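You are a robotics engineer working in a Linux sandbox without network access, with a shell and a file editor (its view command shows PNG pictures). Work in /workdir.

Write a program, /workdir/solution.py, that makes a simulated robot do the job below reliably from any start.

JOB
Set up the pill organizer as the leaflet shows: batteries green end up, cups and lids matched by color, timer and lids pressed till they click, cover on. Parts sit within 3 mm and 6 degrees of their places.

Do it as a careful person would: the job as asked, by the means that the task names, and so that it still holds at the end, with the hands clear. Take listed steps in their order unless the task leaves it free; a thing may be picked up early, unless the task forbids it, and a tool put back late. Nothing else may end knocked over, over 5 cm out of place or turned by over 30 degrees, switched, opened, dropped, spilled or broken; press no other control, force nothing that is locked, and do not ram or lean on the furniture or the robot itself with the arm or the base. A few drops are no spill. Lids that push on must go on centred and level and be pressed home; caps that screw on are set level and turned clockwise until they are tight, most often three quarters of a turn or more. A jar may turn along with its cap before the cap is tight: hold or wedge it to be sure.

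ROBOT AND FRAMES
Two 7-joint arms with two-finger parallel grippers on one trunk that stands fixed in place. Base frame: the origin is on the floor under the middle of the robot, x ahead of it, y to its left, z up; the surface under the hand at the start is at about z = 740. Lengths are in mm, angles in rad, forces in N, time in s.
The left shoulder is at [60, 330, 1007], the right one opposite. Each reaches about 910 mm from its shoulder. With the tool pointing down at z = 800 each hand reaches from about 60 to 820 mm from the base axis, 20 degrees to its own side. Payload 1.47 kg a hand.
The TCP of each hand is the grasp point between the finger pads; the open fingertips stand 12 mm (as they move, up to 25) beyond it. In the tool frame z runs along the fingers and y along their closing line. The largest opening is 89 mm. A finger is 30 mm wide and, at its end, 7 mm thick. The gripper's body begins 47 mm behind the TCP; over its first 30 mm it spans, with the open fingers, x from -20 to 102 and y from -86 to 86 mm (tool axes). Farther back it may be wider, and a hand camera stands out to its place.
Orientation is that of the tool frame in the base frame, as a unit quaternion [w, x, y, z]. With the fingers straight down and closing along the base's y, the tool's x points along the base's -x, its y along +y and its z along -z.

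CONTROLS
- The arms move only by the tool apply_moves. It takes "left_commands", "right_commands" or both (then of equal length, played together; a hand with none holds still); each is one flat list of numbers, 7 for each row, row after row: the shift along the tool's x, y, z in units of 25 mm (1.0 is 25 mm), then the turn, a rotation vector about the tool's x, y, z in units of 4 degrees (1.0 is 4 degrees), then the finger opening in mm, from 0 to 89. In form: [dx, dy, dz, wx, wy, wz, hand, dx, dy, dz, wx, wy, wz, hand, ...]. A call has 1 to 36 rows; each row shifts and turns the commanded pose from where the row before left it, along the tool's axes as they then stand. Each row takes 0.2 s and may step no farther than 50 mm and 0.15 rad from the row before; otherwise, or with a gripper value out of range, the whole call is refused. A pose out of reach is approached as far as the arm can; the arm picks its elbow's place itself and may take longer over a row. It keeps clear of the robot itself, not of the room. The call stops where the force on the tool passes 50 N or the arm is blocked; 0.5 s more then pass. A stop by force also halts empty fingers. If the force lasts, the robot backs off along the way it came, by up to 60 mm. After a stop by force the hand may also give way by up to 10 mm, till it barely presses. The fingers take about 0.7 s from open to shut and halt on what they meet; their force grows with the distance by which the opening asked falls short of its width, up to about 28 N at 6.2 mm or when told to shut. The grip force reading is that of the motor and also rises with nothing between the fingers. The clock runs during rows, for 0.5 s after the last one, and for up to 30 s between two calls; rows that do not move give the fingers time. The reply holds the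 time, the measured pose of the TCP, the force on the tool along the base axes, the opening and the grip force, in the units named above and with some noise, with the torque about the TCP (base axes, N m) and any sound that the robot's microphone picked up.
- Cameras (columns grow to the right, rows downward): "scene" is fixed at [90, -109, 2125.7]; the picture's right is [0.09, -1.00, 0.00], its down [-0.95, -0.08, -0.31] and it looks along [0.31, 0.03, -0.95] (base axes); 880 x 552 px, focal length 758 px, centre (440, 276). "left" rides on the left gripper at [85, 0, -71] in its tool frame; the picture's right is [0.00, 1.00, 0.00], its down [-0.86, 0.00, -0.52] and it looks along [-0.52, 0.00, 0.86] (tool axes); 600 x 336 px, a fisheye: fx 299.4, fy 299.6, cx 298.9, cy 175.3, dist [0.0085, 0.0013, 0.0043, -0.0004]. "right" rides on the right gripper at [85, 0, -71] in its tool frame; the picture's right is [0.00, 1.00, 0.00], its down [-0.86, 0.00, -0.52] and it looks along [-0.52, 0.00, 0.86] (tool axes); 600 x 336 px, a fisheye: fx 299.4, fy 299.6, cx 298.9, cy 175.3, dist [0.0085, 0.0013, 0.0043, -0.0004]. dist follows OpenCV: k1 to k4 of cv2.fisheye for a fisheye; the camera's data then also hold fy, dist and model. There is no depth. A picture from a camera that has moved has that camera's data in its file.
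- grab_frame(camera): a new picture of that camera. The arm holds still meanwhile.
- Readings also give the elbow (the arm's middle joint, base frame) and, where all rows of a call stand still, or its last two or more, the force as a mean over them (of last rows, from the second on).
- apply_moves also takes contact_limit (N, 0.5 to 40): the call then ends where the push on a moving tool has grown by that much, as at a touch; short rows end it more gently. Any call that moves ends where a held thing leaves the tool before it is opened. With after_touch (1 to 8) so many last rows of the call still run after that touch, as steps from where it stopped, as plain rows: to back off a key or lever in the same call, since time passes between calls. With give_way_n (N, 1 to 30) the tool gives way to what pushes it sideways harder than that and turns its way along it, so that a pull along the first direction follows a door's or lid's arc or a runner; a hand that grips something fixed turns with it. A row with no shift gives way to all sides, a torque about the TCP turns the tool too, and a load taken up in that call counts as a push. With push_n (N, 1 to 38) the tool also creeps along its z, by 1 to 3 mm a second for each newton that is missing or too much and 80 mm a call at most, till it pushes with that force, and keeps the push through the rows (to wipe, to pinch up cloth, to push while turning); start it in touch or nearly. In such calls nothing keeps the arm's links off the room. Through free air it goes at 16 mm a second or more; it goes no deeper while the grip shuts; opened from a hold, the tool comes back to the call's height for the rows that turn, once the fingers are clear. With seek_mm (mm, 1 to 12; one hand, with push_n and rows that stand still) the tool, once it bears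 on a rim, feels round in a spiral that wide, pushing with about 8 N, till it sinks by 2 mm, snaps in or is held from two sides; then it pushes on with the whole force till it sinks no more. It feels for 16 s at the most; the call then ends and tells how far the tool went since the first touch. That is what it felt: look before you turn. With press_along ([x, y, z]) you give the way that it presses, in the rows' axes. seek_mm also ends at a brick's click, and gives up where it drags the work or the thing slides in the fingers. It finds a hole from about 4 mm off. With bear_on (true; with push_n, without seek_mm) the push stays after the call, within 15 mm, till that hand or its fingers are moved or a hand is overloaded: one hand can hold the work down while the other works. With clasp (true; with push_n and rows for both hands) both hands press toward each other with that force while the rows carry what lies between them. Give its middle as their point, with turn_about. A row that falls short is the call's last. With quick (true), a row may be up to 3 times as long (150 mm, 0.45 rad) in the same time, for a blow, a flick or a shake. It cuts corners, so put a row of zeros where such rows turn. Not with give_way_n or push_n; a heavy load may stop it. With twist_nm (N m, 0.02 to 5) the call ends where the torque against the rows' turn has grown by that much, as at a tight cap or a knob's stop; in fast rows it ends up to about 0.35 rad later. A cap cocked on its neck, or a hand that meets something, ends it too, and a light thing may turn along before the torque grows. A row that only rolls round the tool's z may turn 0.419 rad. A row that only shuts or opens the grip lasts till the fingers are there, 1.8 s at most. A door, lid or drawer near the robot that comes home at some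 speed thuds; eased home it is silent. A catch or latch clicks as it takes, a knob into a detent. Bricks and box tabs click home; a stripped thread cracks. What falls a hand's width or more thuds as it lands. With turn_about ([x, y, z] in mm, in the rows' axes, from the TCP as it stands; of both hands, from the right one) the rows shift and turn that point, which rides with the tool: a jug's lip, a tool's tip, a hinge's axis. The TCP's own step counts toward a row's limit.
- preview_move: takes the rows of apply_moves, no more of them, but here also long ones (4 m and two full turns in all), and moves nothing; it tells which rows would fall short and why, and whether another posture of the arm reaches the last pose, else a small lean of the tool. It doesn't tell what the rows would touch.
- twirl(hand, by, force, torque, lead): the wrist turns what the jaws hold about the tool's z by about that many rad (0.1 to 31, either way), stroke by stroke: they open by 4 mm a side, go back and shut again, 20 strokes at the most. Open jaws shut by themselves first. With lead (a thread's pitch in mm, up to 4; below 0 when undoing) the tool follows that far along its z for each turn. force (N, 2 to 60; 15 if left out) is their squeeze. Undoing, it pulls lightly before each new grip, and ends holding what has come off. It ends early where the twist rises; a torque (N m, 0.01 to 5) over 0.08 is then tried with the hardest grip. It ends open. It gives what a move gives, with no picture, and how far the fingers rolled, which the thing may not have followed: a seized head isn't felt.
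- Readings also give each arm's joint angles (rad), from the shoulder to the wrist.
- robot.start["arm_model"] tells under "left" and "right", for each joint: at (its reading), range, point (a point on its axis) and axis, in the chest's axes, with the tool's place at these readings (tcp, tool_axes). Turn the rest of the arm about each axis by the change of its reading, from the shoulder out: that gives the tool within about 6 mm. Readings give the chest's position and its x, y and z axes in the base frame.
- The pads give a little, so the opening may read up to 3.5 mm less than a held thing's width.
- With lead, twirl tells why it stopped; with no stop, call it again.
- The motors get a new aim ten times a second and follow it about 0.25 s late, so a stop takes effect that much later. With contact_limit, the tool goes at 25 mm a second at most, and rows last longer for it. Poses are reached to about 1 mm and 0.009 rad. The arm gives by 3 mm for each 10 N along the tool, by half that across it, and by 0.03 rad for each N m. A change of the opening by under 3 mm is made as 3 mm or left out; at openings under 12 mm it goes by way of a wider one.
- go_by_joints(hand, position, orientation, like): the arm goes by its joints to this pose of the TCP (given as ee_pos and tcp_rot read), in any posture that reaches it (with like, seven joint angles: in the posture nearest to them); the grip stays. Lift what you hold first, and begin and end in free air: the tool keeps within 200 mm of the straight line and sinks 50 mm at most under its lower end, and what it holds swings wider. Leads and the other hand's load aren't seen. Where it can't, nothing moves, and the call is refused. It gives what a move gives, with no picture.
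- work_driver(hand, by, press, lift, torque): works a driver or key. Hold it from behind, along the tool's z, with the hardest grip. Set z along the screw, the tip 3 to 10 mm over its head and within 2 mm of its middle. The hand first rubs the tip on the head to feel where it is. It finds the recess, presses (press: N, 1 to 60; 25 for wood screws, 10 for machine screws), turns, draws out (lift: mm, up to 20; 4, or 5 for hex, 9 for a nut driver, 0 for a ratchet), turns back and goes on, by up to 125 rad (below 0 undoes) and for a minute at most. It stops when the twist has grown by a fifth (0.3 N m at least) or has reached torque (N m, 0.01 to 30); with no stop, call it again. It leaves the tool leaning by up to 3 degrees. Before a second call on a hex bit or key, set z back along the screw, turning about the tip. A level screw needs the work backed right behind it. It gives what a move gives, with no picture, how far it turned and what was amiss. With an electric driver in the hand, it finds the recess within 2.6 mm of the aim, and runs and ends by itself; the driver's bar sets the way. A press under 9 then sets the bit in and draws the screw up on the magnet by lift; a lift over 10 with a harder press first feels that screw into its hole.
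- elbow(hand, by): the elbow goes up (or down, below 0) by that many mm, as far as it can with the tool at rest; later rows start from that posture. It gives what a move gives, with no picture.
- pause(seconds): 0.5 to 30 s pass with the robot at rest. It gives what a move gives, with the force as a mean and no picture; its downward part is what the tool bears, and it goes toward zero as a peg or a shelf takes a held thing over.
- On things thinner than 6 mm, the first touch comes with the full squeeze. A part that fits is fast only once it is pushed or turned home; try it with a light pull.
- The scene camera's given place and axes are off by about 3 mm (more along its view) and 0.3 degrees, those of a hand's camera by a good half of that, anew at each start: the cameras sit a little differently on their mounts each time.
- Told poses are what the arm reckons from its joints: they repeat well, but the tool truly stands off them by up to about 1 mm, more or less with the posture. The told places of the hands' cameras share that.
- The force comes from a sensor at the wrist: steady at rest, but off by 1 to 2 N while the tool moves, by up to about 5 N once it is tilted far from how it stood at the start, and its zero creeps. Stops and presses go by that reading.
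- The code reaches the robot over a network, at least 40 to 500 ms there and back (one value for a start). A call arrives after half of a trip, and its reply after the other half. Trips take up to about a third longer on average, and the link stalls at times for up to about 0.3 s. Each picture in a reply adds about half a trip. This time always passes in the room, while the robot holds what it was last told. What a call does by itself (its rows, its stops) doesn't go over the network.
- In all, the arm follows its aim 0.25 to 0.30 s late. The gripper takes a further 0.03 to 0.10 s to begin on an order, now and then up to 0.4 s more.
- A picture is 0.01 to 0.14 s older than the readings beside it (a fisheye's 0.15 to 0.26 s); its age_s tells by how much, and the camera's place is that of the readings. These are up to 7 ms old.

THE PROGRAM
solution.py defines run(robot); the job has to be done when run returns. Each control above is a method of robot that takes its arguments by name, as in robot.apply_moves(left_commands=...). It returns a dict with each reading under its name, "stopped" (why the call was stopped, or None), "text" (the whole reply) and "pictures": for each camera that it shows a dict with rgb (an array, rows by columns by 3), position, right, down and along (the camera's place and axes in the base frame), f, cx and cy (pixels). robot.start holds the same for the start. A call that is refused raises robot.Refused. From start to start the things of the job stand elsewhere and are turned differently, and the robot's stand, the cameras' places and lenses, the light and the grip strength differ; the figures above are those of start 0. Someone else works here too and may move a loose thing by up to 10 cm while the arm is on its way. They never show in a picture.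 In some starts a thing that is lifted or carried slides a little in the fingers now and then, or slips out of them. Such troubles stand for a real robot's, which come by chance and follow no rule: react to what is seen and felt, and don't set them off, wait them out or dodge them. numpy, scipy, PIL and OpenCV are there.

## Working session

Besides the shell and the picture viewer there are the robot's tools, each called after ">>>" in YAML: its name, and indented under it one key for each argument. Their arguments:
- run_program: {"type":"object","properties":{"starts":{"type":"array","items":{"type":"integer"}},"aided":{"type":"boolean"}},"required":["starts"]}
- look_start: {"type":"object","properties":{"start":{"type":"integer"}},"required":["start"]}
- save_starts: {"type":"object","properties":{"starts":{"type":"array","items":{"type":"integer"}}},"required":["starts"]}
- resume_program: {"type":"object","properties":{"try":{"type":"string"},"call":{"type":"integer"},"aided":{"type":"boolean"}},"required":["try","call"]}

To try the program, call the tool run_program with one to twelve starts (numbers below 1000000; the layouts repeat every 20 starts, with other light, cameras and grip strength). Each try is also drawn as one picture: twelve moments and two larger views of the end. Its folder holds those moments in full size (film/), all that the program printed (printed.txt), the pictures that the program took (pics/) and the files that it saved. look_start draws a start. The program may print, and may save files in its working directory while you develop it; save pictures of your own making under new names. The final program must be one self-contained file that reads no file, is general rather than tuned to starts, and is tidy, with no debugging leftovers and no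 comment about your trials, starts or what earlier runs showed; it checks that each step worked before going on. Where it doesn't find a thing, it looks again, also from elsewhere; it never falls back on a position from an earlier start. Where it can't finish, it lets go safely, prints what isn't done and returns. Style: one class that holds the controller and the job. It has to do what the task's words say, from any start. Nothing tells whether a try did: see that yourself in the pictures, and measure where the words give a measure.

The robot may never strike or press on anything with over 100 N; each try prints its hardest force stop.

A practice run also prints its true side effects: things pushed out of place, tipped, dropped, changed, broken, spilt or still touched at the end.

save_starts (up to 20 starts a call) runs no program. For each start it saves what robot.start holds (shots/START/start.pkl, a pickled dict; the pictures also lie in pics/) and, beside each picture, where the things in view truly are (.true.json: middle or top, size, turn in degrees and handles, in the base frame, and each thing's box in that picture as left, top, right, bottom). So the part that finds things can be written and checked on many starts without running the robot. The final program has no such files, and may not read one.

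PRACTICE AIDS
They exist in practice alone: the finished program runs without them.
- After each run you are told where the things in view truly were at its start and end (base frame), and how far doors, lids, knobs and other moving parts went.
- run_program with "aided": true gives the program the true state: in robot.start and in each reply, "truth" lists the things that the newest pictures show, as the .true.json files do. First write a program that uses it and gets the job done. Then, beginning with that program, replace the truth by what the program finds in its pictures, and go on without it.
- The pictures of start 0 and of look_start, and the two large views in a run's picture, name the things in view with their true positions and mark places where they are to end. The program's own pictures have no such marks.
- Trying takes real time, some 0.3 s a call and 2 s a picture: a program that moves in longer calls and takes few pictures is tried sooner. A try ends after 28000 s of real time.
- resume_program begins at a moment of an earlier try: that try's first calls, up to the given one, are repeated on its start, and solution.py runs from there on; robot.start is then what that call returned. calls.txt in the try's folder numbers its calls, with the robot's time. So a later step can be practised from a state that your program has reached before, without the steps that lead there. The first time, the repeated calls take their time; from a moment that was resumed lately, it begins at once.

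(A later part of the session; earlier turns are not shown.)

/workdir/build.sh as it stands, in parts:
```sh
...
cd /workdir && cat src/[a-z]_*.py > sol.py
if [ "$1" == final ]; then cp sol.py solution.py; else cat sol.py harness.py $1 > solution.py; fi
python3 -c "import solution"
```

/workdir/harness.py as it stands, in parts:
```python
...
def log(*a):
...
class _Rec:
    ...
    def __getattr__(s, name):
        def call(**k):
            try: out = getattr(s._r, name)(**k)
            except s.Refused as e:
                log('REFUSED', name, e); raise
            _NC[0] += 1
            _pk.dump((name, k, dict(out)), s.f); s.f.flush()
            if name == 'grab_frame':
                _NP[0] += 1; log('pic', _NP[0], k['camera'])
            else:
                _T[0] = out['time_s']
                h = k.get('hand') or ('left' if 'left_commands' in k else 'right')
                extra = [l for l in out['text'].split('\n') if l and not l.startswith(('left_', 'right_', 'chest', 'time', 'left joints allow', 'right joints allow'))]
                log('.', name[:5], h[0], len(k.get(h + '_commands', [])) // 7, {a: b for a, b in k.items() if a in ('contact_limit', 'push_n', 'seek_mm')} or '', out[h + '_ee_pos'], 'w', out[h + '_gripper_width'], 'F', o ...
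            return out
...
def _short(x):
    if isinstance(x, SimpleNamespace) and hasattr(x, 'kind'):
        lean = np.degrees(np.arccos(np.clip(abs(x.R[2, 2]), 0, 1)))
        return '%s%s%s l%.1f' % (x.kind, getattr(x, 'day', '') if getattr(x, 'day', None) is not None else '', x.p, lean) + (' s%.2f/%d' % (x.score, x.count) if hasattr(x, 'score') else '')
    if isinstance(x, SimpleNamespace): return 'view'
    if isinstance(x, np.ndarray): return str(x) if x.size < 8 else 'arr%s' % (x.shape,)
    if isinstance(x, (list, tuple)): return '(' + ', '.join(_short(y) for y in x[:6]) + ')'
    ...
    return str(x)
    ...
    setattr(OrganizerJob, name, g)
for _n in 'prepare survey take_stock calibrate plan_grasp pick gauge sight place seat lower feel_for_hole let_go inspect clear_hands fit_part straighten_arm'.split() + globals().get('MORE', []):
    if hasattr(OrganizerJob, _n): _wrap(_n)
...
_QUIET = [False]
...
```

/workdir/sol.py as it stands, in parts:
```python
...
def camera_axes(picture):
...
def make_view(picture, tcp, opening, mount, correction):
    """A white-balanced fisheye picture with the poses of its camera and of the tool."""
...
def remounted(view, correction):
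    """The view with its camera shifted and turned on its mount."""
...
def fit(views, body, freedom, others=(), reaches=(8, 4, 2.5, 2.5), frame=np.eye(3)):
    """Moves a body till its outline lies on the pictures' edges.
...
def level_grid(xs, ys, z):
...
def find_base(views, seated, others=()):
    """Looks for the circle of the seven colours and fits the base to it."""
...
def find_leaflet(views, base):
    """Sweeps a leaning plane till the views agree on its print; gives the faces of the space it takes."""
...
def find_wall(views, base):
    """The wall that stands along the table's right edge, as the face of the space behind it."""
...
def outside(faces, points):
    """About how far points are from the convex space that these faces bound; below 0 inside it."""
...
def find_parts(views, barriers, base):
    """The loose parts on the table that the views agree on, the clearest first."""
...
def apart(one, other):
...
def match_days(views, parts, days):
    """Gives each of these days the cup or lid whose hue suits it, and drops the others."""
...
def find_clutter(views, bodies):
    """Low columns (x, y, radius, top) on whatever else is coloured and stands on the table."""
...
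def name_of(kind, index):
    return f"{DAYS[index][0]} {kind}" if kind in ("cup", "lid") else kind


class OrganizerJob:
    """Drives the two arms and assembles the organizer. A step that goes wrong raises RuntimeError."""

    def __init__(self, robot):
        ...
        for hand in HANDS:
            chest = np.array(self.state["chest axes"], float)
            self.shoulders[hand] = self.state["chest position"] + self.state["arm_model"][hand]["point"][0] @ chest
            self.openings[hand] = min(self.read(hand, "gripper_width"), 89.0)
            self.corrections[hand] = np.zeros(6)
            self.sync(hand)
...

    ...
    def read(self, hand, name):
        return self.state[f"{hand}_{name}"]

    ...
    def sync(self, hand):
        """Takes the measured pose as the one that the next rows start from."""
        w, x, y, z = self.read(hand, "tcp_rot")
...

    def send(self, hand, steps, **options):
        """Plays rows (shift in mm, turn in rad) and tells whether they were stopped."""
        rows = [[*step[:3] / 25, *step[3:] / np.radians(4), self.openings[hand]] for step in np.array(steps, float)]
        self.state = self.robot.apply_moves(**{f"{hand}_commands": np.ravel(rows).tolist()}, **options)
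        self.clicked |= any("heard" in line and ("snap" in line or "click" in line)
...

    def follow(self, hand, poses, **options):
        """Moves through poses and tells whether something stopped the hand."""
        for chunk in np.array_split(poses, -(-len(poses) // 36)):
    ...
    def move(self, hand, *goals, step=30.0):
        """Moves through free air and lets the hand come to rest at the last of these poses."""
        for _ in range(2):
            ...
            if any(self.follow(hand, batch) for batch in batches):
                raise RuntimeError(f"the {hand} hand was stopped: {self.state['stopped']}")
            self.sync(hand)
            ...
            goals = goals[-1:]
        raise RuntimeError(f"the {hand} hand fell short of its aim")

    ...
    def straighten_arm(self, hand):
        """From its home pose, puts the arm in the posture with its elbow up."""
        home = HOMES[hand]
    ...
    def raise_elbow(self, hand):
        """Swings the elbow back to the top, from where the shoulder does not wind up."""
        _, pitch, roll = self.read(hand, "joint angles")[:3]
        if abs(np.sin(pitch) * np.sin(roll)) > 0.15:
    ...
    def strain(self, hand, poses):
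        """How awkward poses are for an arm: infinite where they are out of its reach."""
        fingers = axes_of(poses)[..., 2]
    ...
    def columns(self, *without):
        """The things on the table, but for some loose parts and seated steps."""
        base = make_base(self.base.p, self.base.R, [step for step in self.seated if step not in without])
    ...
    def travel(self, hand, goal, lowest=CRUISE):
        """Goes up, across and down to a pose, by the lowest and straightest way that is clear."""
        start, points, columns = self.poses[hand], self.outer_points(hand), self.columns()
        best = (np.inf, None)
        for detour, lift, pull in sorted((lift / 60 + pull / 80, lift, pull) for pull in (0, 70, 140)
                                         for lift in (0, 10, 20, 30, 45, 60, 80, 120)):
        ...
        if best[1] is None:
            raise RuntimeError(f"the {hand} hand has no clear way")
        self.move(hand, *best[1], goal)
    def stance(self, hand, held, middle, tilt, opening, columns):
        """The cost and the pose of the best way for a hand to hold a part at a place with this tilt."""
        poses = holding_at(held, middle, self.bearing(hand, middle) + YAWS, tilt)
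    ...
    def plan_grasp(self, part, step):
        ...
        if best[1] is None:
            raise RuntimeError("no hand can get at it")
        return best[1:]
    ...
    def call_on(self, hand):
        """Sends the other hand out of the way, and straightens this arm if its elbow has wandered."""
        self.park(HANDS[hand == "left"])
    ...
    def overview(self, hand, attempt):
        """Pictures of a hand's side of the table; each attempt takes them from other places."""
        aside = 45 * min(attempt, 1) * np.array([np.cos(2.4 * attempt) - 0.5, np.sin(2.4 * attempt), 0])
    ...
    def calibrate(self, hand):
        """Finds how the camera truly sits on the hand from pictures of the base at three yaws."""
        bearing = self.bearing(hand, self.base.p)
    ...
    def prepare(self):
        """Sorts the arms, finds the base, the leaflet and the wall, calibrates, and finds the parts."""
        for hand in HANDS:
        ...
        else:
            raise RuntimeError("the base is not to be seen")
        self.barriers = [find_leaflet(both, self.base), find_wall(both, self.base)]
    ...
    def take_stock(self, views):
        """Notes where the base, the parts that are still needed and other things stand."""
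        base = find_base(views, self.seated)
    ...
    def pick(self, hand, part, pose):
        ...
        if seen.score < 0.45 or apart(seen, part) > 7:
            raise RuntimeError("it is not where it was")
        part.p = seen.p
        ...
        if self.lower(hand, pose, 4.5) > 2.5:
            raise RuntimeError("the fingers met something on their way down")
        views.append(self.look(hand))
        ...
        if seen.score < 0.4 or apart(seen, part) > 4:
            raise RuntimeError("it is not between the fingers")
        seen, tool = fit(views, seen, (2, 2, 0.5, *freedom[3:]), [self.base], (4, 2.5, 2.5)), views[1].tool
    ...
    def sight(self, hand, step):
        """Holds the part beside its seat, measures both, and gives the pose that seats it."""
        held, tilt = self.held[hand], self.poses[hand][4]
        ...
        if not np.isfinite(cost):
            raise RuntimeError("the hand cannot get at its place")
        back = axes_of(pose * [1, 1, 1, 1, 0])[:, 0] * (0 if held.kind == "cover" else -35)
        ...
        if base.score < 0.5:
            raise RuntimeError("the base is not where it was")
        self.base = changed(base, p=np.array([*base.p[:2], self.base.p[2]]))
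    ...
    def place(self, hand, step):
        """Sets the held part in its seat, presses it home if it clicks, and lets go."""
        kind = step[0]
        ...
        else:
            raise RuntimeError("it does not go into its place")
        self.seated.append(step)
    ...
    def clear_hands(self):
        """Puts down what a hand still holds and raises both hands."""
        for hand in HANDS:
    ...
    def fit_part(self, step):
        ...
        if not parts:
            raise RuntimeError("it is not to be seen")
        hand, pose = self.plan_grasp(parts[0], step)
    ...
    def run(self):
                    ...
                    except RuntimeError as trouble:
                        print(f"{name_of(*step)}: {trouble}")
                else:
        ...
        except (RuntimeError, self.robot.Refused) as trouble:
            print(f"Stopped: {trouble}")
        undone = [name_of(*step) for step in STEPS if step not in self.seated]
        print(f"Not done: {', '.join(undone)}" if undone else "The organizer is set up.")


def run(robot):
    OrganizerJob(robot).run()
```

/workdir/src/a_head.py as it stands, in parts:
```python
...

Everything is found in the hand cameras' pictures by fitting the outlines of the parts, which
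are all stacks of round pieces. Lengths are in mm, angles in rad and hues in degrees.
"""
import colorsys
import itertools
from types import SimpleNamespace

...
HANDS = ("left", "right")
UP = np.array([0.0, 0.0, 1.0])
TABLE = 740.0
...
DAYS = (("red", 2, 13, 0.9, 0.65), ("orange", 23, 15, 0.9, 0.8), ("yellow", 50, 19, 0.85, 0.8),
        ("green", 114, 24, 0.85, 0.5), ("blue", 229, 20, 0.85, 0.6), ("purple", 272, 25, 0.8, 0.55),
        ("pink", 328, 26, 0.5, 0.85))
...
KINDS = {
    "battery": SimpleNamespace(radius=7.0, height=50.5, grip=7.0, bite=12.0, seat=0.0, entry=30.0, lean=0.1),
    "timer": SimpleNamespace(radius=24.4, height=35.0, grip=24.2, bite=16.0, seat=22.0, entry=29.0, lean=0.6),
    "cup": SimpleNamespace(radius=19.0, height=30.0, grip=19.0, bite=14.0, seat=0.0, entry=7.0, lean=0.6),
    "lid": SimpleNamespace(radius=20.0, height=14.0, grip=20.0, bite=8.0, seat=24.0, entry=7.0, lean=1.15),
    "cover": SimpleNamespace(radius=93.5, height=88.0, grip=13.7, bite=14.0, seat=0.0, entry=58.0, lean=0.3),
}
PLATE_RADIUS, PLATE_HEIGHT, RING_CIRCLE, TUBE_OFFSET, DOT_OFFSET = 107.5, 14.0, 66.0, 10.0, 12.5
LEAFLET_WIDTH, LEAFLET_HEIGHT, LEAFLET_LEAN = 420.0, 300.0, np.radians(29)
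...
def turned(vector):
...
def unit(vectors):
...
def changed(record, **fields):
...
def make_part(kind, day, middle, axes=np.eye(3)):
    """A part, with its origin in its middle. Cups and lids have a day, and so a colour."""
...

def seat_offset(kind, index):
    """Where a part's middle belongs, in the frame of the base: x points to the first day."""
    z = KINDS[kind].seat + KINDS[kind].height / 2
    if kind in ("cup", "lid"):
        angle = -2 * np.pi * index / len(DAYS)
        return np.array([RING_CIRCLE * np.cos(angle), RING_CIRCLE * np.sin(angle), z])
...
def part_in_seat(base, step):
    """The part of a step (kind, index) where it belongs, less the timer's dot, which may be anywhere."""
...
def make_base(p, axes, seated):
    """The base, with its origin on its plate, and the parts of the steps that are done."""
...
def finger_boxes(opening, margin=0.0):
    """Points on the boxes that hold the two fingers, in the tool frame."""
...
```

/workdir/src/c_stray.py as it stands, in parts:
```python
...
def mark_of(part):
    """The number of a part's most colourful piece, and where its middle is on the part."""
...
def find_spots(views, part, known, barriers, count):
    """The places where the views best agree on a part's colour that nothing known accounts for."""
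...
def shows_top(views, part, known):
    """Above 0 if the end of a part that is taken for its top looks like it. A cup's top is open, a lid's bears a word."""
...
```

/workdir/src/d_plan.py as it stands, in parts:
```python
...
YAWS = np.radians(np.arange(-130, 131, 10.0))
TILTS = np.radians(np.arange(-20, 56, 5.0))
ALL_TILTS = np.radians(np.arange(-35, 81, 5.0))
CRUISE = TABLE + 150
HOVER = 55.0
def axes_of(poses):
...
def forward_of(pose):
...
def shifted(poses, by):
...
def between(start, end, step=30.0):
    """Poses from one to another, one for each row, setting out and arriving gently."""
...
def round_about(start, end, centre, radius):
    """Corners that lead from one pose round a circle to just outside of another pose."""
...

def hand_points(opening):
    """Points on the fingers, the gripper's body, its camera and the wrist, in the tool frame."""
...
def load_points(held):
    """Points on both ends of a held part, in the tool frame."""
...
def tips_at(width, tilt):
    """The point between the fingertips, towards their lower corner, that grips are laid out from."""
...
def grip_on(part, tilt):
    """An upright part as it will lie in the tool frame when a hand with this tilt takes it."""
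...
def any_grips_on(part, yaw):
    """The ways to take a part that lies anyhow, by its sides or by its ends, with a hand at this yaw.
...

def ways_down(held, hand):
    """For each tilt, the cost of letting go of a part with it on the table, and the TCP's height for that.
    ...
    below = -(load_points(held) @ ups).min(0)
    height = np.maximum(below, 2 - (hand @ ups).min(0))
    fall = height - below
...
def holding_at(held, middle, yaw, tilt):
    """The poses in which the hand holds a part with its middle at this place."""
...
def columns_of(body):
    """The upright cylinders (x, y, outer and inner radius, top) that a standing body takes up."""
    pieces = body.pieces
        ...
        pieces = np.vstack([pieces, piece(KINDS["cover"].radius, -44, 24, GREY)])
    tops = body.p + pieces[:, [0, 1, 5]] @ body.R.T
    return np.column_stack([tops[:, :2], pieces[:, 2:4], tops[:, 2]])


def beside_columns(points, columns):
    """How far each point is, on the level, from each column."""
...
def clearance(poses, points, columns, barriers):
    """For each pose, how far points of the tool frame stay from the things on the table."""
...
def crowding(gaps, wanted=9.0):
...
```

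```bash
cd /workdir && cat > src/e_job.py <<'EOF'

# ---------------------------------------------------------------------------------- the job

STEPS = ([("battery", 0), ("battery", 1), ("timer", 0)] + [("cup", day) for day in range(len(DAYS))]
         + [("lid", day) for day in range(len(DAYS))] + [("cover", 0)])
OVERVIEWS = {"left": ((400, 230, 1000, 0, 0.1), (500, 30, 1000, 0, 0.5), (540, 300, 1000, 0, 0.5),
                      (630, 170, 1000, 0, 0.7)),
             "right": ((400, -330, 1000, 0, 0.1), (500, -200, 1000, 0, 0.5), (540, -430, 1000, 0, 0.5),
                       (630, -310, 1000, 0, 0.7))}
HOMES = {"left": np.array([420.0, 230, 1000, 0, 0]), "right": np.array([420.0, -330, 1000, 0, 0])}
PARKS = {"left": np.array([360.0, 500, 980, 0.4, 0]), "right": np.array([340.0, -420, 980, 0, 0])}
SHUT, NARROW = 0.0, 3.0
ATTEMPTS = 12
SEATED_WITHIN = 3.3


def name_of(kind, index):
    return f"{DAYS[index][0]} {kind}" if kind in BY_DAY else kind


def suits(part, step):
    return part.kind == step[0] and (part.kind not in BY_DAY or part.day == step[1])


def stands(part):
    return part.R[2, 2] > 0.98 and abs(part.p[2] - TABLE - KINDS[part.kind].height / 2) < 3


class OrganizerJob:
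    """Drives the two arms and assembles the organizer. A step that goes wrong raises RuntimeError."""

    def __init__(self, robot):
        self.robot, self.state = robot, robot.start
        self.aims, self.openings, self.mounts, self.corrections, self.shoulders = {}, {}, {}, {}, {}
        self.poses = dict(HOMES)
        for hand in HANDS:
            chest = np.array(self.state["chest axes"], float)
            self.shoulders[hand] = self.state["chest position"] + self.state["arm_model"][hand]["point"][0] @ chest
            self.openings[hand], self.corrections[hand] = NARROW, np.zeros(6)
            self.sync(hand)
            (place, axes), picture = self.aims[hand], self.state["pictures"][hand]
            self.mounts[hand] = SimpleNamespace(p=(picture["position"] - place) @ axes, R=axes.T @ camera_axes(picture))
        self.held, self.clicked = dict.fromkeys(HANDS), False
        self.base, self.seated, self.loose = None, [], []
        self.barriers, self.clutter = [], np.zeros((0, 5))
        self.random = np.random.default_rng(0)

    # ------------------------------------------------------------------ controller

    def read(self, hand, name):
        return self.state[f"{hand}_{name}"]

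    def bearing(self, hand, places):
        offset = places[..., :2] - self.shoulders[hand][:2]
        return np.arctan2(offset[..., 1], offset[..., 0])

    def sync(self, hand):
        """Takes the measured pose as the one that the next rows start from."""
        w, x, y, z = self.read(hand, "tcp_rot")
        place, axes = np.array(self.read(hand, "ee_pos"), float), Rotation.from_quat([x, y, z, w]).as_matrix()
        yaw = np.unwrap([self.poses[hand][3], np.arctan2(axes[0, 1], -axes[1, 1])])[1]
        self.aims[hand] = place, axes
        self.poses[hand] = np.array([*place, yaw, np.arctan2(axes[2, 0], -axes[2, 2])])

    def send(self, hand, steps, **options):
        """Plays rows (shift in mm, turn in rad) and tells whether they were stopped."""
        rows = [[*step[:3] / 25, *step[3:] / np.radians(4), self.openings[hand]] for step in np.array(steps, float)]
        self.state = self.robot.apply_moves(**{f"{hand}_commands": np.ravel(rows).tolist()}, **options)
        self.clicked |= any("heard" in line and ("snap" in line or "click" in line)
                            for line in self.state["text"].splitlines())
        if not self.state["stopped"]:
            return False
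        self.sync(hand)
        if self.held[hand] is not None and "left the tool" in self.state["stopped"]:
            self.lose_load(hand)
        return True

    def lose_load(self, hand):
        """Keeps the hands off the place where a part has fallen, till it is found."""
        kind, self.held[hand] = KINDS[self.held[hand].kind], None
        top = min(self.poses[hand][2] - 12, TABLE + 75 + kind.height)
        self.clutter = np.vstack([self.clutter, [*self.poses[hand][:2], 120 + kind.radius, 0, top]])
        raise RuntimeError("it slipped out of the fingers")

    def follow(self, hand, poses, **options):
        """Moves through poses and tells whether something stopped the hand."""
        for chunk in np.array_split(poses, -(-len(poses) // 36)):
            steps = []
            for pose in chunk:
                (place, axes), next_axes = self.aims[hand], axes_of(pose)
                steps.append([*(pose[:3] - place) @ axes, *Rotation.from_matrix(axes.T @ next_axes).as_rotvec()])
                self.aims[hand], self.poses[hand] = (pose[:3], next_axes), pose
            if self.send(hand, steps, **options):
                return True
        return False

    def move(self, hand, *goals, step=30.0):
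        """Moves through free air and lets the hand come to rest at the last of these poses."""
        for _ in range(2):
            batches = [[]]
            for start, end in zip([self.poses[hand], *goals], goals):
                leg = list(between(start, end, step))
                batches += [batches.pop() + leg] if len(batches[-1]) + len(leg) <= 34 or not batches[-1] else [leg]
            batches[-1] += [goals[-1]] * 2
            if any(self.follow(hand, batch) for batch in batches):
                raise RuntimeError(f"the {hand} hand was stopped: {self.state['stopped']}")
            self.sync(hand)
            if np.linalg.norm((self.poses[hand] - goals[-1]) * [1, 1, 1, 80, 80]) < 4:
                return
            goals = goals[-1:]
        raise RuntimeError(f"the {hand} hand fell short of its aim")

    def lower(self, hand, goal, step, force=4.0, beyond=0.0):
        """Goes straight down to a pose, or so far beyond it, till it touches; tells how far above the pose it ended."""
        height = self.poses[hand][2] - goal[2]
        heights = np.linspace(height, -beyond, max(int(np.ceil((height + beyond) / step)), 1) + 1)[1:]
        self.follow(hand, [shifted(goal, UP * z) for z in heights], contact_limit=force)
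        return self.read(hand, "ee_pos")[2] - goal[2]

    def feel(self, hand, push=0.0):
        """The force on the tool at rest, once it has been sent down by so many mm."""
        self.follow(hand, [shifted(self.poses[hand], -UP * push)] * 5)
        return np.array(self.state.get(f"{hand}_mean force", self.read(hand, "ft_force")))

    def set_fingers(self, hand, opening):
        self.openings[hand] = min(opening, 89.0)
        self.send(hand, np.zeros((1, 6)))

    def look(self, hand):
        picture = self.robot.grab_frame(camera=hand)["pictures"][hand]
        return make_view(picture, self.read(hand, "ee_pos"), self.read(hand, "gripper_width"), self.mounts[hand],
                         self.corrections[hand])

    def straighten_arm(self, hand):
        """From its home pose, puts the arm in the posture with its elbow up."""
        home = HOMES[hand]
        x, y, z, w = Rotation.from_matrix(axes_of(home)).as_quat().tolist()
        turn = float(np.sign(self.robot.start["arm_model"][hand]["axis"][0][2]) * self.bearing(hand, home))
        self.state = self.robot.go_by_joints(hand=hand, position=home[:3].tolist(), orientation=[w, x, y, z],
                                             like=[turn, -0.2, 0.0, 2.1, 0.0, 1.2, turn])
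        self.poses[hand] = home
        self.sync(hand)

    def raise_elbow(self, hand):
        """Swings the elbow back to the top, from where the shoulder does not wind up."""
        _, pitch, roll = self.read(hand, "joint angles")[:3]
        if abs(np.sin(pitch) * np.sin(roll)) > 0.15:
            self.state = self.robot.elbow(hand=hand, by=200)
            self.sync(hand)

    # ------------------------------------------------------------------ planning

    def strain(self, hand, poses):
        """How awkward poses are for an arm: infinite where they are out of its reach."""
        fingers = axes_of(poses)[..., 2]
        wrist = poses[..., :3] - 247 * fingers - self.shoulders[hand]
        along = (wrist * fingers).sum(-1)
        stretch = np.hypot(along, np.linalg.norm(wrist - along[..., None] * fingers, axis=-1) - 76)
        twist = np.abs(poses[..., 3] - self.bearing(hand, poses))
        cost = ((np.maximum(stretch - 600, 0) / 15) ** 2 + (np.maximum(220 - wrist[..., 0], 0) / 60) ** 2
                + (twist / 1.7) ** 4 + 0.2 * twist)
        return np.where((stretch > 640) | (twist > 2.55), np.inf, cost)

    def columns(self, *without):
        """The things on the table, but for some loose parts and seated steps."""
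        base = make_base(self.base.p, self.base.R, [step for step in self.seated if step not in without])
        loose = [part for part in self.loose if not any(part is other for other in without)]
        return np.vstack([self.clutter] + [columns_of(body) for body in [base, *loose]])

    def outer_points(self, hand):
        points = hand_points(max(self.openings[hand], self.read(hand, "gripper_width")))
        return points if self.held[hand] is None else np.vstack([points, load_points(self.held[hand])])

    def travel(self, hand, goal):
        """Goes up, across and down to a pose, by the lowest and straightest way that is clear.

        A load is kept low and, as far as it can be, off the base, so that a fall does little harm.
        """
        start, points, columns = self.poses[hand], self.outer_points(hand), self.columns()
        routes = [[]] + [[shifted((start + goal) / 2, [-pull, 0, 0])] for pull in (70, 140)]
        lowest, caution = CRUISE, 0.0
        if self.held[hand] is not None:
            routes.append(round_about(start, goal, self.base.p, PLATE_RADIUS + 35))
            lowest = TABLE + 36 - (load_points(self.held[hand]) @ axes_of(goal)[2]).min()
            caution = 0.02 * (self.held[hand].kind != "cover")
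        best = (np.inf, None)
        for lift, route in itertools.product((0, 10, 20, 30, 45, 60, 80, 120), routes):
            level = max(min(start[2], CRUISE), min(goal[2], CRUISE), lowest) + lift
            corners = [shifted(pose, UP * max(level - pose[2], 0)) for pose in (start, *route, goal)]
            path = np.vstack([corners[0]] + [between(a, b, 8) for a, b in zip(corners, corners[1:])])
            lengths = np.linalg.norm(np.diff(path[:, :2], axis=0), axis=1)
            over_base = np.linalg.norm((path[1:, :3] - self.base.p)[:, :2], axis=1) < PLATE_RADIUS + 15
            cost = lift / 60 + lengths.sum() / 120 + caution * lengths[over_base].sum()
            if cost < best[0] and np.isfinite(self.strain(hand, path[len(path) // 5:])).all():
                cost += crowding(clearance(path, points, columns, self.barriers).min(), 12)
                best = min(best, (cost, corners), key=lambda option: option[0])
        if best[1] is None:
            raise RuntimeError(f"the {hand} hand has no clear way")
        self.move(hand, *best[1], goal)

    def stance(self, hand, held, middle, tilt, opening, columns):
        """The cost and the pose of the best way for a hand to hold a part at a place with this tilt."""
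        poses = holding_at(held, middle, self.bearing(hand, middle) + YAWS, tilt)
        cost = np.maximum(self.strain(hand, poses), self.strain(hand, shifted(poses, UP * (CRUISE - poses[0, 2]))))
        within = np.isfinite(cost)
        if within.any():
            cost[within] += crowding(clearance(poses[within], hand_points(opening), columns, self.barriers))
        return cost.min(), poses[cost.argmin()]

    def free_fall(self, step):
        """How far a part slides into its seat by itself: the first battery is in the fingers' way for the second."""
        return 15.0 if step[0] == "battery" and self.seated else 0.0

    def seat_of(self, step, base):
        return base.p + base.R @ seat_offset(*step) + UP * self.free_fall(step)

    def seat_stance(self, hand, held, step, tilt):
        beneath = [("battery", 0), ("battery", 1)] if step[0] == "timer" else [("cup", step[1])] * (step[0] == "lid")
        return self.stance(hand, held, self.seat_of(step, self.base), tilt, held.width + 7, self.columns(*beneath))

    def plan_grasp(self, part, step):
        """The hand and the pose to take an upright part with, such that it can also set it in its place."""
        best, columns = (np.inf, None, None), self.columns(part)
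        for tilt, hand in itertools.product(sorted(TILTS, key=abs), HANDS):
            held, cost = grip_on(part, tilt), (tilt / 0.35) ** 2 + 0.3 * ((hand == "left") != (part.p[1] > self.base.p[1]))
            if cost < best[0]:
                at_pick, pose = self.stance(hand, held, part.p, tilt, held.width + 16, columns)
                cost += at_pick
            if cost < best[0]:
                cost += self.seat_stance(hand, held, step, tilt)[0]
            if cost < best[0]:
                best = (cost, hand, pose)
        return best[1:]

    def plan_rescue(self, part):
        """The hand, pose, opening and grip to take a part that lies anyhow, so that it can be stood up."""
        columns, barriers, options = self.columns(part), list(self.barriers), []
        if part.kind == "cover":
            barriers.append([(part.R[:, 2], part.p + 23 * part.R[:, 2])])
        for yaw in np.arctan2(part.R[1, 2], part.R[0, 2]) + np.radians(np.arange(0, 360, 10)):
            whim = self.random.uniform(0, 1.5)
            options += [(cost + whim + ways_down(held)[0].min(), pose, opening, held)
                        for cost, pose, opening, held in any_grips_on(part, yaw)]
        best = (np.inf,)
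        for (cost, pose, opening, held), hand in itertools.product(sorted(options, key=lambda option: option[0]), HANDS):
            pose = np.array([*pose[:3], np.unwrap([self.bearing(hand, pose), pose[3]])[1], pose[4]])
            cost += max(self.strain(hand, pose), self.strain(hand, shifted(pose, UP * 100)))
            if cost < best[0]:
                points = np.vstack([hand_points(opening), *finger_boxes(held.width)[:2]])
                cost += 2 * crowding(clearance(pose[None], points, columns, barriers)[0], 5)
            if cost < best[0]:
                best = (cost, hand, pose, opening, held)
        if len(best) == 1:
            raise RuntimeError("no hand can get at it")
        return best[1:]

    def plan_put_down(self, hand):
        """The pose in which to let go of the held part, on a free spot of the table and as upright as can be."""
        held, columns = self.held[hand], self.columns()
        costs, heights = ways_down(held)
        tilt, height = ALL_TILTS[costs.argmin()], heights[costs.argmin()]
        spots = level_grid(np.arange(360, 720, 15.0), np.arange(-500, 500, 15.0), TABLE).reshape(-1, 3)
        room = np.min([beside_columns(spots, columns).min(1)] + [outside(faces, spots) for faces in self.barriers], 0)
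        room -= KINDS[held.kind].radius
        costs = (np.maximum(55 - room, 0) / 15) ** 2 + np.linalg.norm(spots - self.poses[hand][:3], axis=1) / 150
        costs += self.random.uniform(0, 0.5, len(costs))
        best = (np.inf, None)
        for number in np.argsort(costs):
            if costs[number] < best[0] and room[number] > 4:
                middle = spots[number] + UP * (height + axes_of(np.array([0, 0, 0, 0, tilt]))[2] @ held.p)
                cost, pose = self.stance(hand, held, middle, tilt, held.width + 14, columns)
                best = min(best, (cost + costs[number], pose), key=lambda option: option[0])
        if best[1] is None:
            raise RuntimeError("there is no room to put it down")
        return best[1]

    # ------------------------------------------------------------------ looking round

    def park(self, hand):
        if np.linalg.norm(self.poses[hand][:3] - PARKS[hand][:3]) > 10:
            self.travel(hand, PARKS[hand])
            self.raise_elbow(hand)

    def call_on(self, hand):
        """Sends the other hand out of the way, and straightens this arm if its elbow has wandered."""
        self.park(HANDS[hand == "left"])
        if abs(self.read(hand, "joint angles")[2]) > 0.9:
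            self.travel(hand, HOMES[hand])
            self.straighten_arm(hand)
        self.raise_elbow(hand)

    def overview(self, hand, attempt):
        """Pictures of a hand's side of the table; each attempt takes them from other places."""
        aside = min(attempt, 1) * np.array([45 * np.cos(2.4 * attempt) - 25, 25 * np.sin(2.4 * attempt), 0])
        aside[1] += 0 if self.base is None else np.clip(self.base.p[1] + 65, -70, 70)
        self.openings[hand] = NARROW
        views = []
        for pose in OVERVIEWS[hand]:
            self.move(hand, shifted(np.array(pose, float), aside))
            views.append(self.look(hand))
        self.move(hand, PARKS[hand])
        self.raise_elbow(hand)
        return views

    def calibrate(self, hand):
        """Finds how the camera truly sits on the hand from pictures of the base at three yaws."""
        bearing = self.bearing(hand, self.base.p)
        distance = min(np.linalg.norm((self.base.p - self.shoulders[hand])[:2]) - 20, 640)
        place = self.shoulders[hand][:2] + distance * np.array([np.cos(bearing), np.sin(bearing)])
        views = []
        for yaw, tilt, z in ((-1.6, 0, CRUISE), (0, 0.5, CRUISE + 60), (1.6, 0, CRUISE)):
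            self.travel(hand, np.array([*place, z, bearing + yaw, tilt]))
            views.append(self.look(hand))
        base = fit(views, self.base, (5, 5, 0, 0, 0, 0.05, 2, 2, 2, 0.008, 0.008, 0.008), reaches=(10, 6, 3, 2.5))
        self.park(hand)
        if base.score > 0.6:
            self.corrections[hand] = base.correction
        return views

    def prepare(self):
        """Sorts the arms, finds the base, the leaflet and the wall, calibrates, and finds the parts."""
        for hand in HANDS:
            self.move(hand, np.array([*HOMES[hand][:3], *self.poses[hand][3:]]))
            self.straighten_arm(hand)
        for attempt in range(ATTEMPTS):
            views = {hand: self.overview(hand, attempt) for hand in HANDS[::-1]}
            both = views["left"] + views["right"]
            base = find_base(both, self.seated)
            if base.score > 0.4:
                break
        else:
            raise RuntimeError("the base is not to be seen")
        self.base, self.barriers = base, [find_leaflet(both, base), find_wall(both, base)]
        self.clutter = np.array([[*base.p[:2], 900.0, 0.0, TABLE + KINDS["cover"].height]])
        for hand in HANDS[::-1]:
            views[hand] += self.calibrate(hand)
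        self.take_stock([remounted(view, self.corrections[hand]) for hand in HANDS for view in views[hand]])

    def survey(self, attempt):
        views = []
        for hand in HANDS:
            self.call_on(hand)
            self.travel(hand, HOMES[hand])
            views += self.overview(hand, attempt)
        self.take_stock(views)
        return views

    def take_stock(self, views):
        """Notes where the base, the parts that are still needed and other things stand."""
        base = find_base(views, self.seated)
        if base.score < 0.4:
            raise RuntimeError("the base is not to be seen")
        parts = find_parts(views, self.barriers, base)
        self.base, self.loose = base, []
        for kind in KINDS:
            alike = [part for part in parts if part.kind == kind]
            missing = [index for name, index in STEPS if name == kind and (name, index) not in self.seated]
            self.loose += match_days(views, alike, missing) if kind in BY_DAY else alike[:len(missing)]
        self.clutter = find_clutter(views, [base, *self.loose])

    def look_round(self, place):
        """Close pictures of a place from four sides."""
        hand = min(HANDS, key=lambda hand: np.linalg.norm(place - self.shoulders[hand]))
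        self.call_on(hand)
        self.openings[hand] = NARROW
        yaws = self.bearing(hand, place) + YAWS[::2, None] + self.random.uniform(-0.15, 0.15)
        poses = holding_at(SimpleNamespace(p=np.array([20, 0, 110.0])), place, yaws, TILTS[::2]).reshape(-1, 5)
        poses[:, 2] = np.maximum(poses[:, 2], CRUISE - 30)
        cost = self.strain(hand, poses) + crowding(clearance(poses, hand_points(NARROW), self.columns(), self.barriers), 20)
        sights = unit(poses[:, :3] + axes_of(poses) @ self.mounts[hand].p - place)
        chosen = [np.argmax(40 * sights[:, 2] - cost)]
        while len(chosen) < 4:
            chosen.append(np.argmax(15 * np.linalg.norm(sights[:, None] - sights[chosen], axis=2).min(1) - cost))
        views = []
        for pose in sorted(poses[chosen], key=lambda pose: pose[3]):
            self.travel(hand, pose)
            views.append(self.look(hand))
        return views

    def hunt(self, step, views):
        """Finds a part wherever and however it lies, first from afar and then from close by."""
        model, others = make_part(*step, np.zeros(3)), self.loose
        known = [self.base, *others]
        found = [find_pose(views, model, spot, known, self.random)
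                 for spot in find_spots(views, model, known, self.barriers, 3)]
        for rough in sorted(found, key=lambda part: -part.score):
            self.loose, spot = [rough, *others], rough.p + rough.R @ mark_of(rough)[1]
            part = find_pose(self.look_round(spot), model, spot, known, self.random)
            if part.score > 0.4:
                self.loose, self.clutter = [part, *others], find_clutter(views, [part, *known])
                return part
        raise RuntimeError("it is not to be seen")

    # ------------------------------------------------------------------ picking and placing

    def pick(self, hand, part, pose):
        """Takes an upright part off the table, looking again from just above it and from round it."""
        held, freedom = grip_on(part, pose[4]), (5, 5, 0, 0, 0, 0.2 * (part.kind == "timer"))
        self.call_on(hand)
        self.openings[hand] = held.width + 16
        self.travel(hand, shifted(pose, UP * HOVER))
        views = [self.look(hand)]
        seen = fit(views, part, freedom, [self.base], (12, 6, 3))
        if seen.score < 0.4 or apart(seen, part) > 7:
            raise RuntimeError("it is not where it was")
        pose = holding_at(held, seen.p, *pose[3:])
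        self.move(hand, shifted(pose, UP * (HOVER - 10)))
        if self.lower(hand, pose, 4.5) > 2.5:
            raise RuntimeError("the fingers met something on their way down")
        views.append(self.look(hand))
        closer = fit(views[1:], seen, freedom, [self.base], (12, 6, 3))
        if closer.score > 0.5 and apart(closer, seen) > 4:
            raise RuntimeError("it is not between the fingers")
        seen, tool = fit(views, seen, (2, 2, 0.5, *freedom[3:]), [self.base], (5, 3, 2.5)), views[1].tool
        self.grasp(hand, part, changed(held, p=(seen.p - tool.p) @ tool.R * [1, 0, 1], R=tool.R.T @ seen.R))
        self.move(hand, shifted(pose, UP * 15), step=6)
        self.gauge(hand, self.look(hand), (1, 1, 0))

    def grasp(self, hand, part, held):
        opening = self.openings[hand]
        self.set_fingers(hand, SHUT)
        if abs(self.read(hand, "gripper_width") + 1 - held.width) > 4.5:
            self.set_fingers(hand, opening)
            raise RuntimeError("the fingers did not close on it")
        self.held[hand], self.loose = held, [other for other in self.loose if other is not part]

    def gauge(self, hand, view, freedom=(0.25, 0.5, 1.2)):
        """Measures how the part lies in the fingers, where it may have slid up or down, and gives it as it stands."""
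        held, tool, frame = self.held[hand], view.tool, axes_of(self.poses[hand] * [1, 1, 1, 1, 0])
        if self.read(hand, "gripper_width") < held.width - 6:
            self.lose_load(hand)
        options = []
        for slide in (0, -4, 4, -8, 8, -12, 12):
            part = changed(held, p=tool.p + tool.R @ held.p + UP * slide, R=tool.R @ held.R)
            part = fit([view], part, (*freedom, 0, 0, 0.1 * (part.kind == "timer")), [self.base], (6, 3, 2.5), frame)
            options.append((part.score - (0.12 + abs(slide) / 200 if slide else 0), part))
            if part.score > 0.7 and not slide:
                break
        part = max(options, key=lambda option: option[0])[1]
        self.held[hand] = changed(part, p=(part.p - tool.p) @ tool.R, R=tool.R.T @ part.R)
        return part

    def sight(self, hand, step):
        """Holds the part beside its seat, measures both, and gives the pose that seats it."""
        held, tilt = self.held[hand], self.poses[hand][4]
        cost, pose = self.seat_stance(hand, held, step, tilt)
        if not np.isfinite(cost):
            raise RuntimeError("the hand cannot get at its place")
        back = forward_of(pose) * (0 if held.kind == "cover" else -35)
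        heights = np.array([shifted(pose, back + UP * z) for z in np.arange(KINDS[held.kind].entry + 14, 150, 4)])
        gaps = clearance(heights, self.outer_points(hand), self.columns(), self.barriers)
        self.travel(hand, heights[np.argmax(gaps >= min(gaps.max(), 14))])
        view = self.look(hand)
        base = fit([view], self.base, (3, 3, 1.5, 0, 0, 0.03), [self.gauge(hand, view)], (8, 4, 2.5, 2.5))
        if base.score < 0.5:
            raise RuntimeError("the base is not where it was")
        self.base = changed(base, p=np.array([*base.p[:2], self.base.p[2]]))
        return holding_at(self.held[hand], self.seat_of(step, base), pose[3], tilt)

    def seat(self, hand, goal, beyond):
        """Lowers the held part to a pose, stepping the way that a rim pushes it; tells whether it got there."""
        for attempt in range(6):
            gap = self.lower(hand, goal, 2.0, beyond=beyond)
            if abs(gap) > SEATED_WITHIN and not attempt:
                before = self.held[hand].p
                self.gauge(hand, self.look(hand))
                slide = axes_of(goal)[2] @ (before - self.held[hand].p)
                if abs(slide) > 2:
                    goal, gap = shifted(goal, UP * slide), gap - slide
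            if gap < SEATED_WITHIN:
                return True
            pressed = self.feel(hand, 2.5)
            self.move(hand, shifted(goal, UP * (gap + 4)))
            aside = (pressed - self.feel(hand)) * [1, 1, 0]
            if np.linalg.norm(aside) < 0.5:
                break
            goal = shifted(goal, 0.9 * unit(aside))
        return False

    def press(self, hand, force):
        """Presses straight down with a force and tells whether there has been a click."""
        self.lower(hand, self.poses[hand], 1.5, force, beyond=0.7 * force + 5)
        return self.clicked

    def place(self, hand, step):
        """Sets the held part in its seat, presses it home if it clicks, and lets go."""
        self.clicked, fall = False, self.free_fall(step)
        for _ in range(3):
            goal = self.sight(hand, step)
            self.travel(hand, shifted(goal, UP * (KINDS[step[0]].entry + 6 - fall)))
            if self.seat(hand, goal, 0 if fall else 12):
                break
        else:
            raise RuntimeError("it does not go into its place")
        home = step[0] not in CLICKING or self.press(hand, 20) or self.press(hand, 30)
        self.let_go(hand, 8)
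        self.inspect(hand, step)
        if not home:
            raise RuntimeError("it did not click")
        self.note_done(step)

    def let_go(self, hand, room):
        self.held[hand] = None
        self.set_fingers(hand, self.read(hand, "gripper_width") + room)
        self.move(hand, shifted(self.poses[hand], UP * HOVER))

    def inspect(self, hand, step):
        """Checks in a picture that a part is in its place."""
        view = self.look(hand)
        base = fit([view], make_base(self.base.p, self.base.R, [*self.seated, step]), (2, 2, 1.5, 0, 0, 0.02),
                   reaches=(6, 3))
        part = part_in_seat(base, step)
        seen = fit([view], part, (2, 2, 0), [make_base(base.p, base.R, self.seated)], (6, 3))
        if seen.score < 0.35 or apart(seen, part) > 2.4:
            raise RuntimeError("it does not sit right")

    def note_done(self, step):
        self.seated.append(step)
        self.base = make_base(self.base.p, self.base.R, self.seated)

    def fit_part(self, step):
        part = next((part for part in self.loose if suits(part, step)), None)
        if part is None:
            raise RuntimeError("it is not to be seen")
        hand, pose = self.plan_grasp(part, step) if stands(part) else (None, None)
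        if hand is None:
            self.rescue(part)
            raise RuntimeError("it had to be stood on a free spot first")
        self.pick(hand, part, pose)
        self.place(hand, step)

    # ------------------------------------------------------------------ when something has gone wrong

    def rescue(self, part):
        """Takes a part as it lies and puts it down on a free spot, upright if one grip allows that."""
        hand, pose, opening, held = self.plan_rescue(part)
        self.call_on(hand)
        self.openings[hand] = opening
        self.travel(hand, shifted(pose, UP * (HOVER + 10)))
        if self.lower(hand, pose, 3.0) > 4:
            raise RuntimeError("the fingers met something on their way down")
        self.grasp(hand, part, held)
        self.move(hand, shifted(self.poses[hand], UP * 25), step=6)
        self.put_down(hand)

    def put_down(self, hand):
        pose = self.plan_put_down(hand)
        self.travel(hand, shifted(pose, UP * 20))
        self.lower(hand, pose, 2.0, beyond=10)
        self.let_go(hand, 14)

    def press_in_seat(self, part):
        """Presses a part home with the shut fingertips, beside the timer's dot, and gives the hand that did."""
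        top, options = part.p + part.R @ [-2.5 * (part.kind == "timer"), 0, part.pieces[0, 5]], []
        yaws = np.arctan2(part.R[1, 0], part.R[0, 0]) + np.arange(0.5, 2, 1 if part.kind == "timer" else 0.1) * np.pi
        columns = self.columns(part)
        for hand, yaw, tilt in itertools.product(HANDS, yaws, TILTS[4::2]):
            pose = holding_at(SimpleNamespace(p=tips_at(SHUT, tilt)), top, np.unwrap([self.bearing(hand, top), yaw])[1], tilt)
            gap = clearance(pose[None], hand_points(SHUT), columns, self.barriers)[0]
            options.append((self.strain(hand, pose) + crowding(gap) + (tilt / 0.2) ** 2, hand, pose))
        _, hand, pose = min(options, key=lambda option: option[0])
        self.call_on(hand)
        self.openings[hand] = SHUT
        self.travel(hand, shifted(pose, UP * 15))
        self.lower(hand, pose, 2.0, beyond=8)
        self.press(hand, 32)
        self.move(hand, shifted(self.poses[hand], UP * HOVER))
        return hand

    def clear_hands(self):
        """Puts down what a hand still holds and raises both hands."""
        for hand in HANDS:
            self.sync(hand)
            if self.held[hand] is not None:
                self.put_down(hand)
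            self.move(hand, shifted(self.poses[hand], UP * max(CRUISE - self.poses[hand][2], 0)))

    def recover(self, step, attempt):
        """Looks over the table again and finds the step's part, which may have fallen, even into its seat."""
        self.clear_hands()
        views = self.survey(attempt)
        model = make_part(*step, np.zeros(3))
        seats = [other for other in STEPS if other not in self.seated and suits(model, other)]
        if step[0] in BY_DAY:
            self.loose = [part for part in self.loose if not suits(part, step)]
        if sum(suits(part, step) for part in self.loose) >= len(seats):
            return
        part = self.hunt(step, views)
        if stands(part):
            self.loose[0] = stood_up(part)
        for seat in seats:
            offset = part.p - part_in_seat(self.base, seat).p
            if part.R[2, 2] > 0.99 and np.linalg.norm(offset[:2]) < 2.5 and abs(offset[2]) < SEATED_WITHIN:
                if part.kind in CLICKING:
                    self.inspect(self.press_in_seat(part), seat)
                self.loose = self.loose[1:]
                self.note_done(seat)

    # ------------------------------------------------------------------ the whole job

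    def assemble(self):
        """Does the steps in their order; gives up at one that goes wrong again and again."""
        for step in STEPS:
            for attempt in range(ATTEMPTS):
                try:
                    if attempt:
                        self.recover(step, attempt - 1)
                    if step not in self.seated:
                        self.fit_part(step)
                    break
                except (RuntimeError, self.robot.Refused) as trouble:
                    print(f"{name_of(*step)}: {trouble}")
            else:
                return

    def run(self):
        try:
            self.prepare()
            self.assemble()
            self.clear_hands()
            for hand in HANDS:
                self.park(hand)
        except (RuntimeError, self.robot.Refused) as trouble:
            print(f"Stopped: {trouble}")
        for hand in HANDS:
            if self.held[hand] is not None:
                self.held[hand] = None
                self.lower(hand, self.poses[hand], 4.5, beyond=self.poses[hand][2] - TABLE)
                self.set_fingers(hand, self.read(hand, "gripper_width") + 14)
                self.follow(hand, between(self.poses[hand], shifted(self.poses[hand], UP * HOVER)))
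        undone = [name_of(*step) for step in STEPS if step not in self.seated]
        print(f"Not done: {', '.join(undone)}" if undone else "The organizer is set up.")


def run(robot):
    OrganizerJob(robot).run()
EOF
python3 - <<'E'
import re
p='src/a_head.py'; s=open(p).read()
s=s.replace('''PLATE_RADIUS, PLATE_HEIGHT,''','''BY_DAY, CLICKING = ("cup", "lid"), ("timer", "lid")
PLATE_RADIUS, PLATE_HEIGHT,''',1)
s=s.replace('''    if kind in ("cup", "lid"):
        angle''','''    if kind in BY_DAY:
        angle''')
s=s.replace("import colorsys\nimport itertools","import colorsys\nimport functools\nimport itertools")
s=s.replace('''def seat_offset(''','''def stood_up(part):
    """A part that stands on the table, with its height and lean made exact."""
    return changed(part, p=np.array([*part.p[:2], TABLE + KINDS[part.kind].height / 2]),
                   R=turned(UP * np.arctan2(part.R[1, 0], part.R[0, 0])))


def seat_offset(''')
open(p,'w').write(s)
p='src/d_plan.py'; s=open(p).read()
s=s.replace('''def hand_points(opening):''','''@functools.lru_cache(200)
def hand_points(opening):''')
s=s.replace("def ways_down(held, hand):","def ways_down(held):").replace("2 - (hand @ ups).min(0))","2 - (hand_points(held.width) @ ups).min(0))")
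s=s.replace('''    """The upright cylinders (x, y, outer and inner radius, top) that a standing body takes up."""''','''    """The upright cylinders (x, y, outer and inner radius, top) that a body takes up."""''')
s=s.replace('''    tops = body.p + pieces[:, [0, 1, 5]] @ body.R.T
    return np.column_stack([tops[:, :2], pieces[:, 2:4], tops[:, 2]])
''','''    middles = body.p + np.column_stack([pieces[:, :2], pieces[:, 4:6].mean(1)]) @ body.R.T
    half, lean = (pieces[:, 5] - pieces[:, 4]) / 2, np.hypot(*body.R[:2, 2])
    return np.column_stack([middles[:, :2], pieces[:, 2] + lean * half, pieces[:, 3],
                            middles[:, 2] + half * abs(body.R[2, 2]) + lean * pieces[:, 2]])
''')
open(p,'w').write(s)
p='harness.py'; s=open(p).read()
s=s.replace("'prepare survey take_stock calibrate plan_grasp pick gauge sight place seat lower feel_for_hole let_go inspect clear_hands fit_part straighten_arm'","'prepare survey take_stock calibrate plan_grasp pick gauge sight place seat lower feel let_go inspect clear_hands fit_part straighten_arm recover hunt look_round plan_rescue plan_put_down rescue put_down press_in_seat press'")
s=s.replace("lean = np.degrees(np.arccos(np.clip(abs(x.R[2, 2]), 0, 1)))","lean = np.degrees(np.arccos(np.clip(x.R[2, 2], -1, 1)))")
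s=s.replace('''def run(robot):
    global _LOG''','''_find_pose = find_pose
def find_pose(*a, **k):
    _QUIET[0] = True
    try: out = _find_pose(*a, **k)
    finally: _QUIET[0] = False
    log('pose', a[2], _short(out), 'axis', out.R[:, 2], 'top %.2f' % shows_top(a[0], out, a[3])); return out
def run(robot):
    global _LOG''')
open(p,'w').write(s)
E
./build.sh && wc -l sol.py
```

```text
1446 sol.py
```

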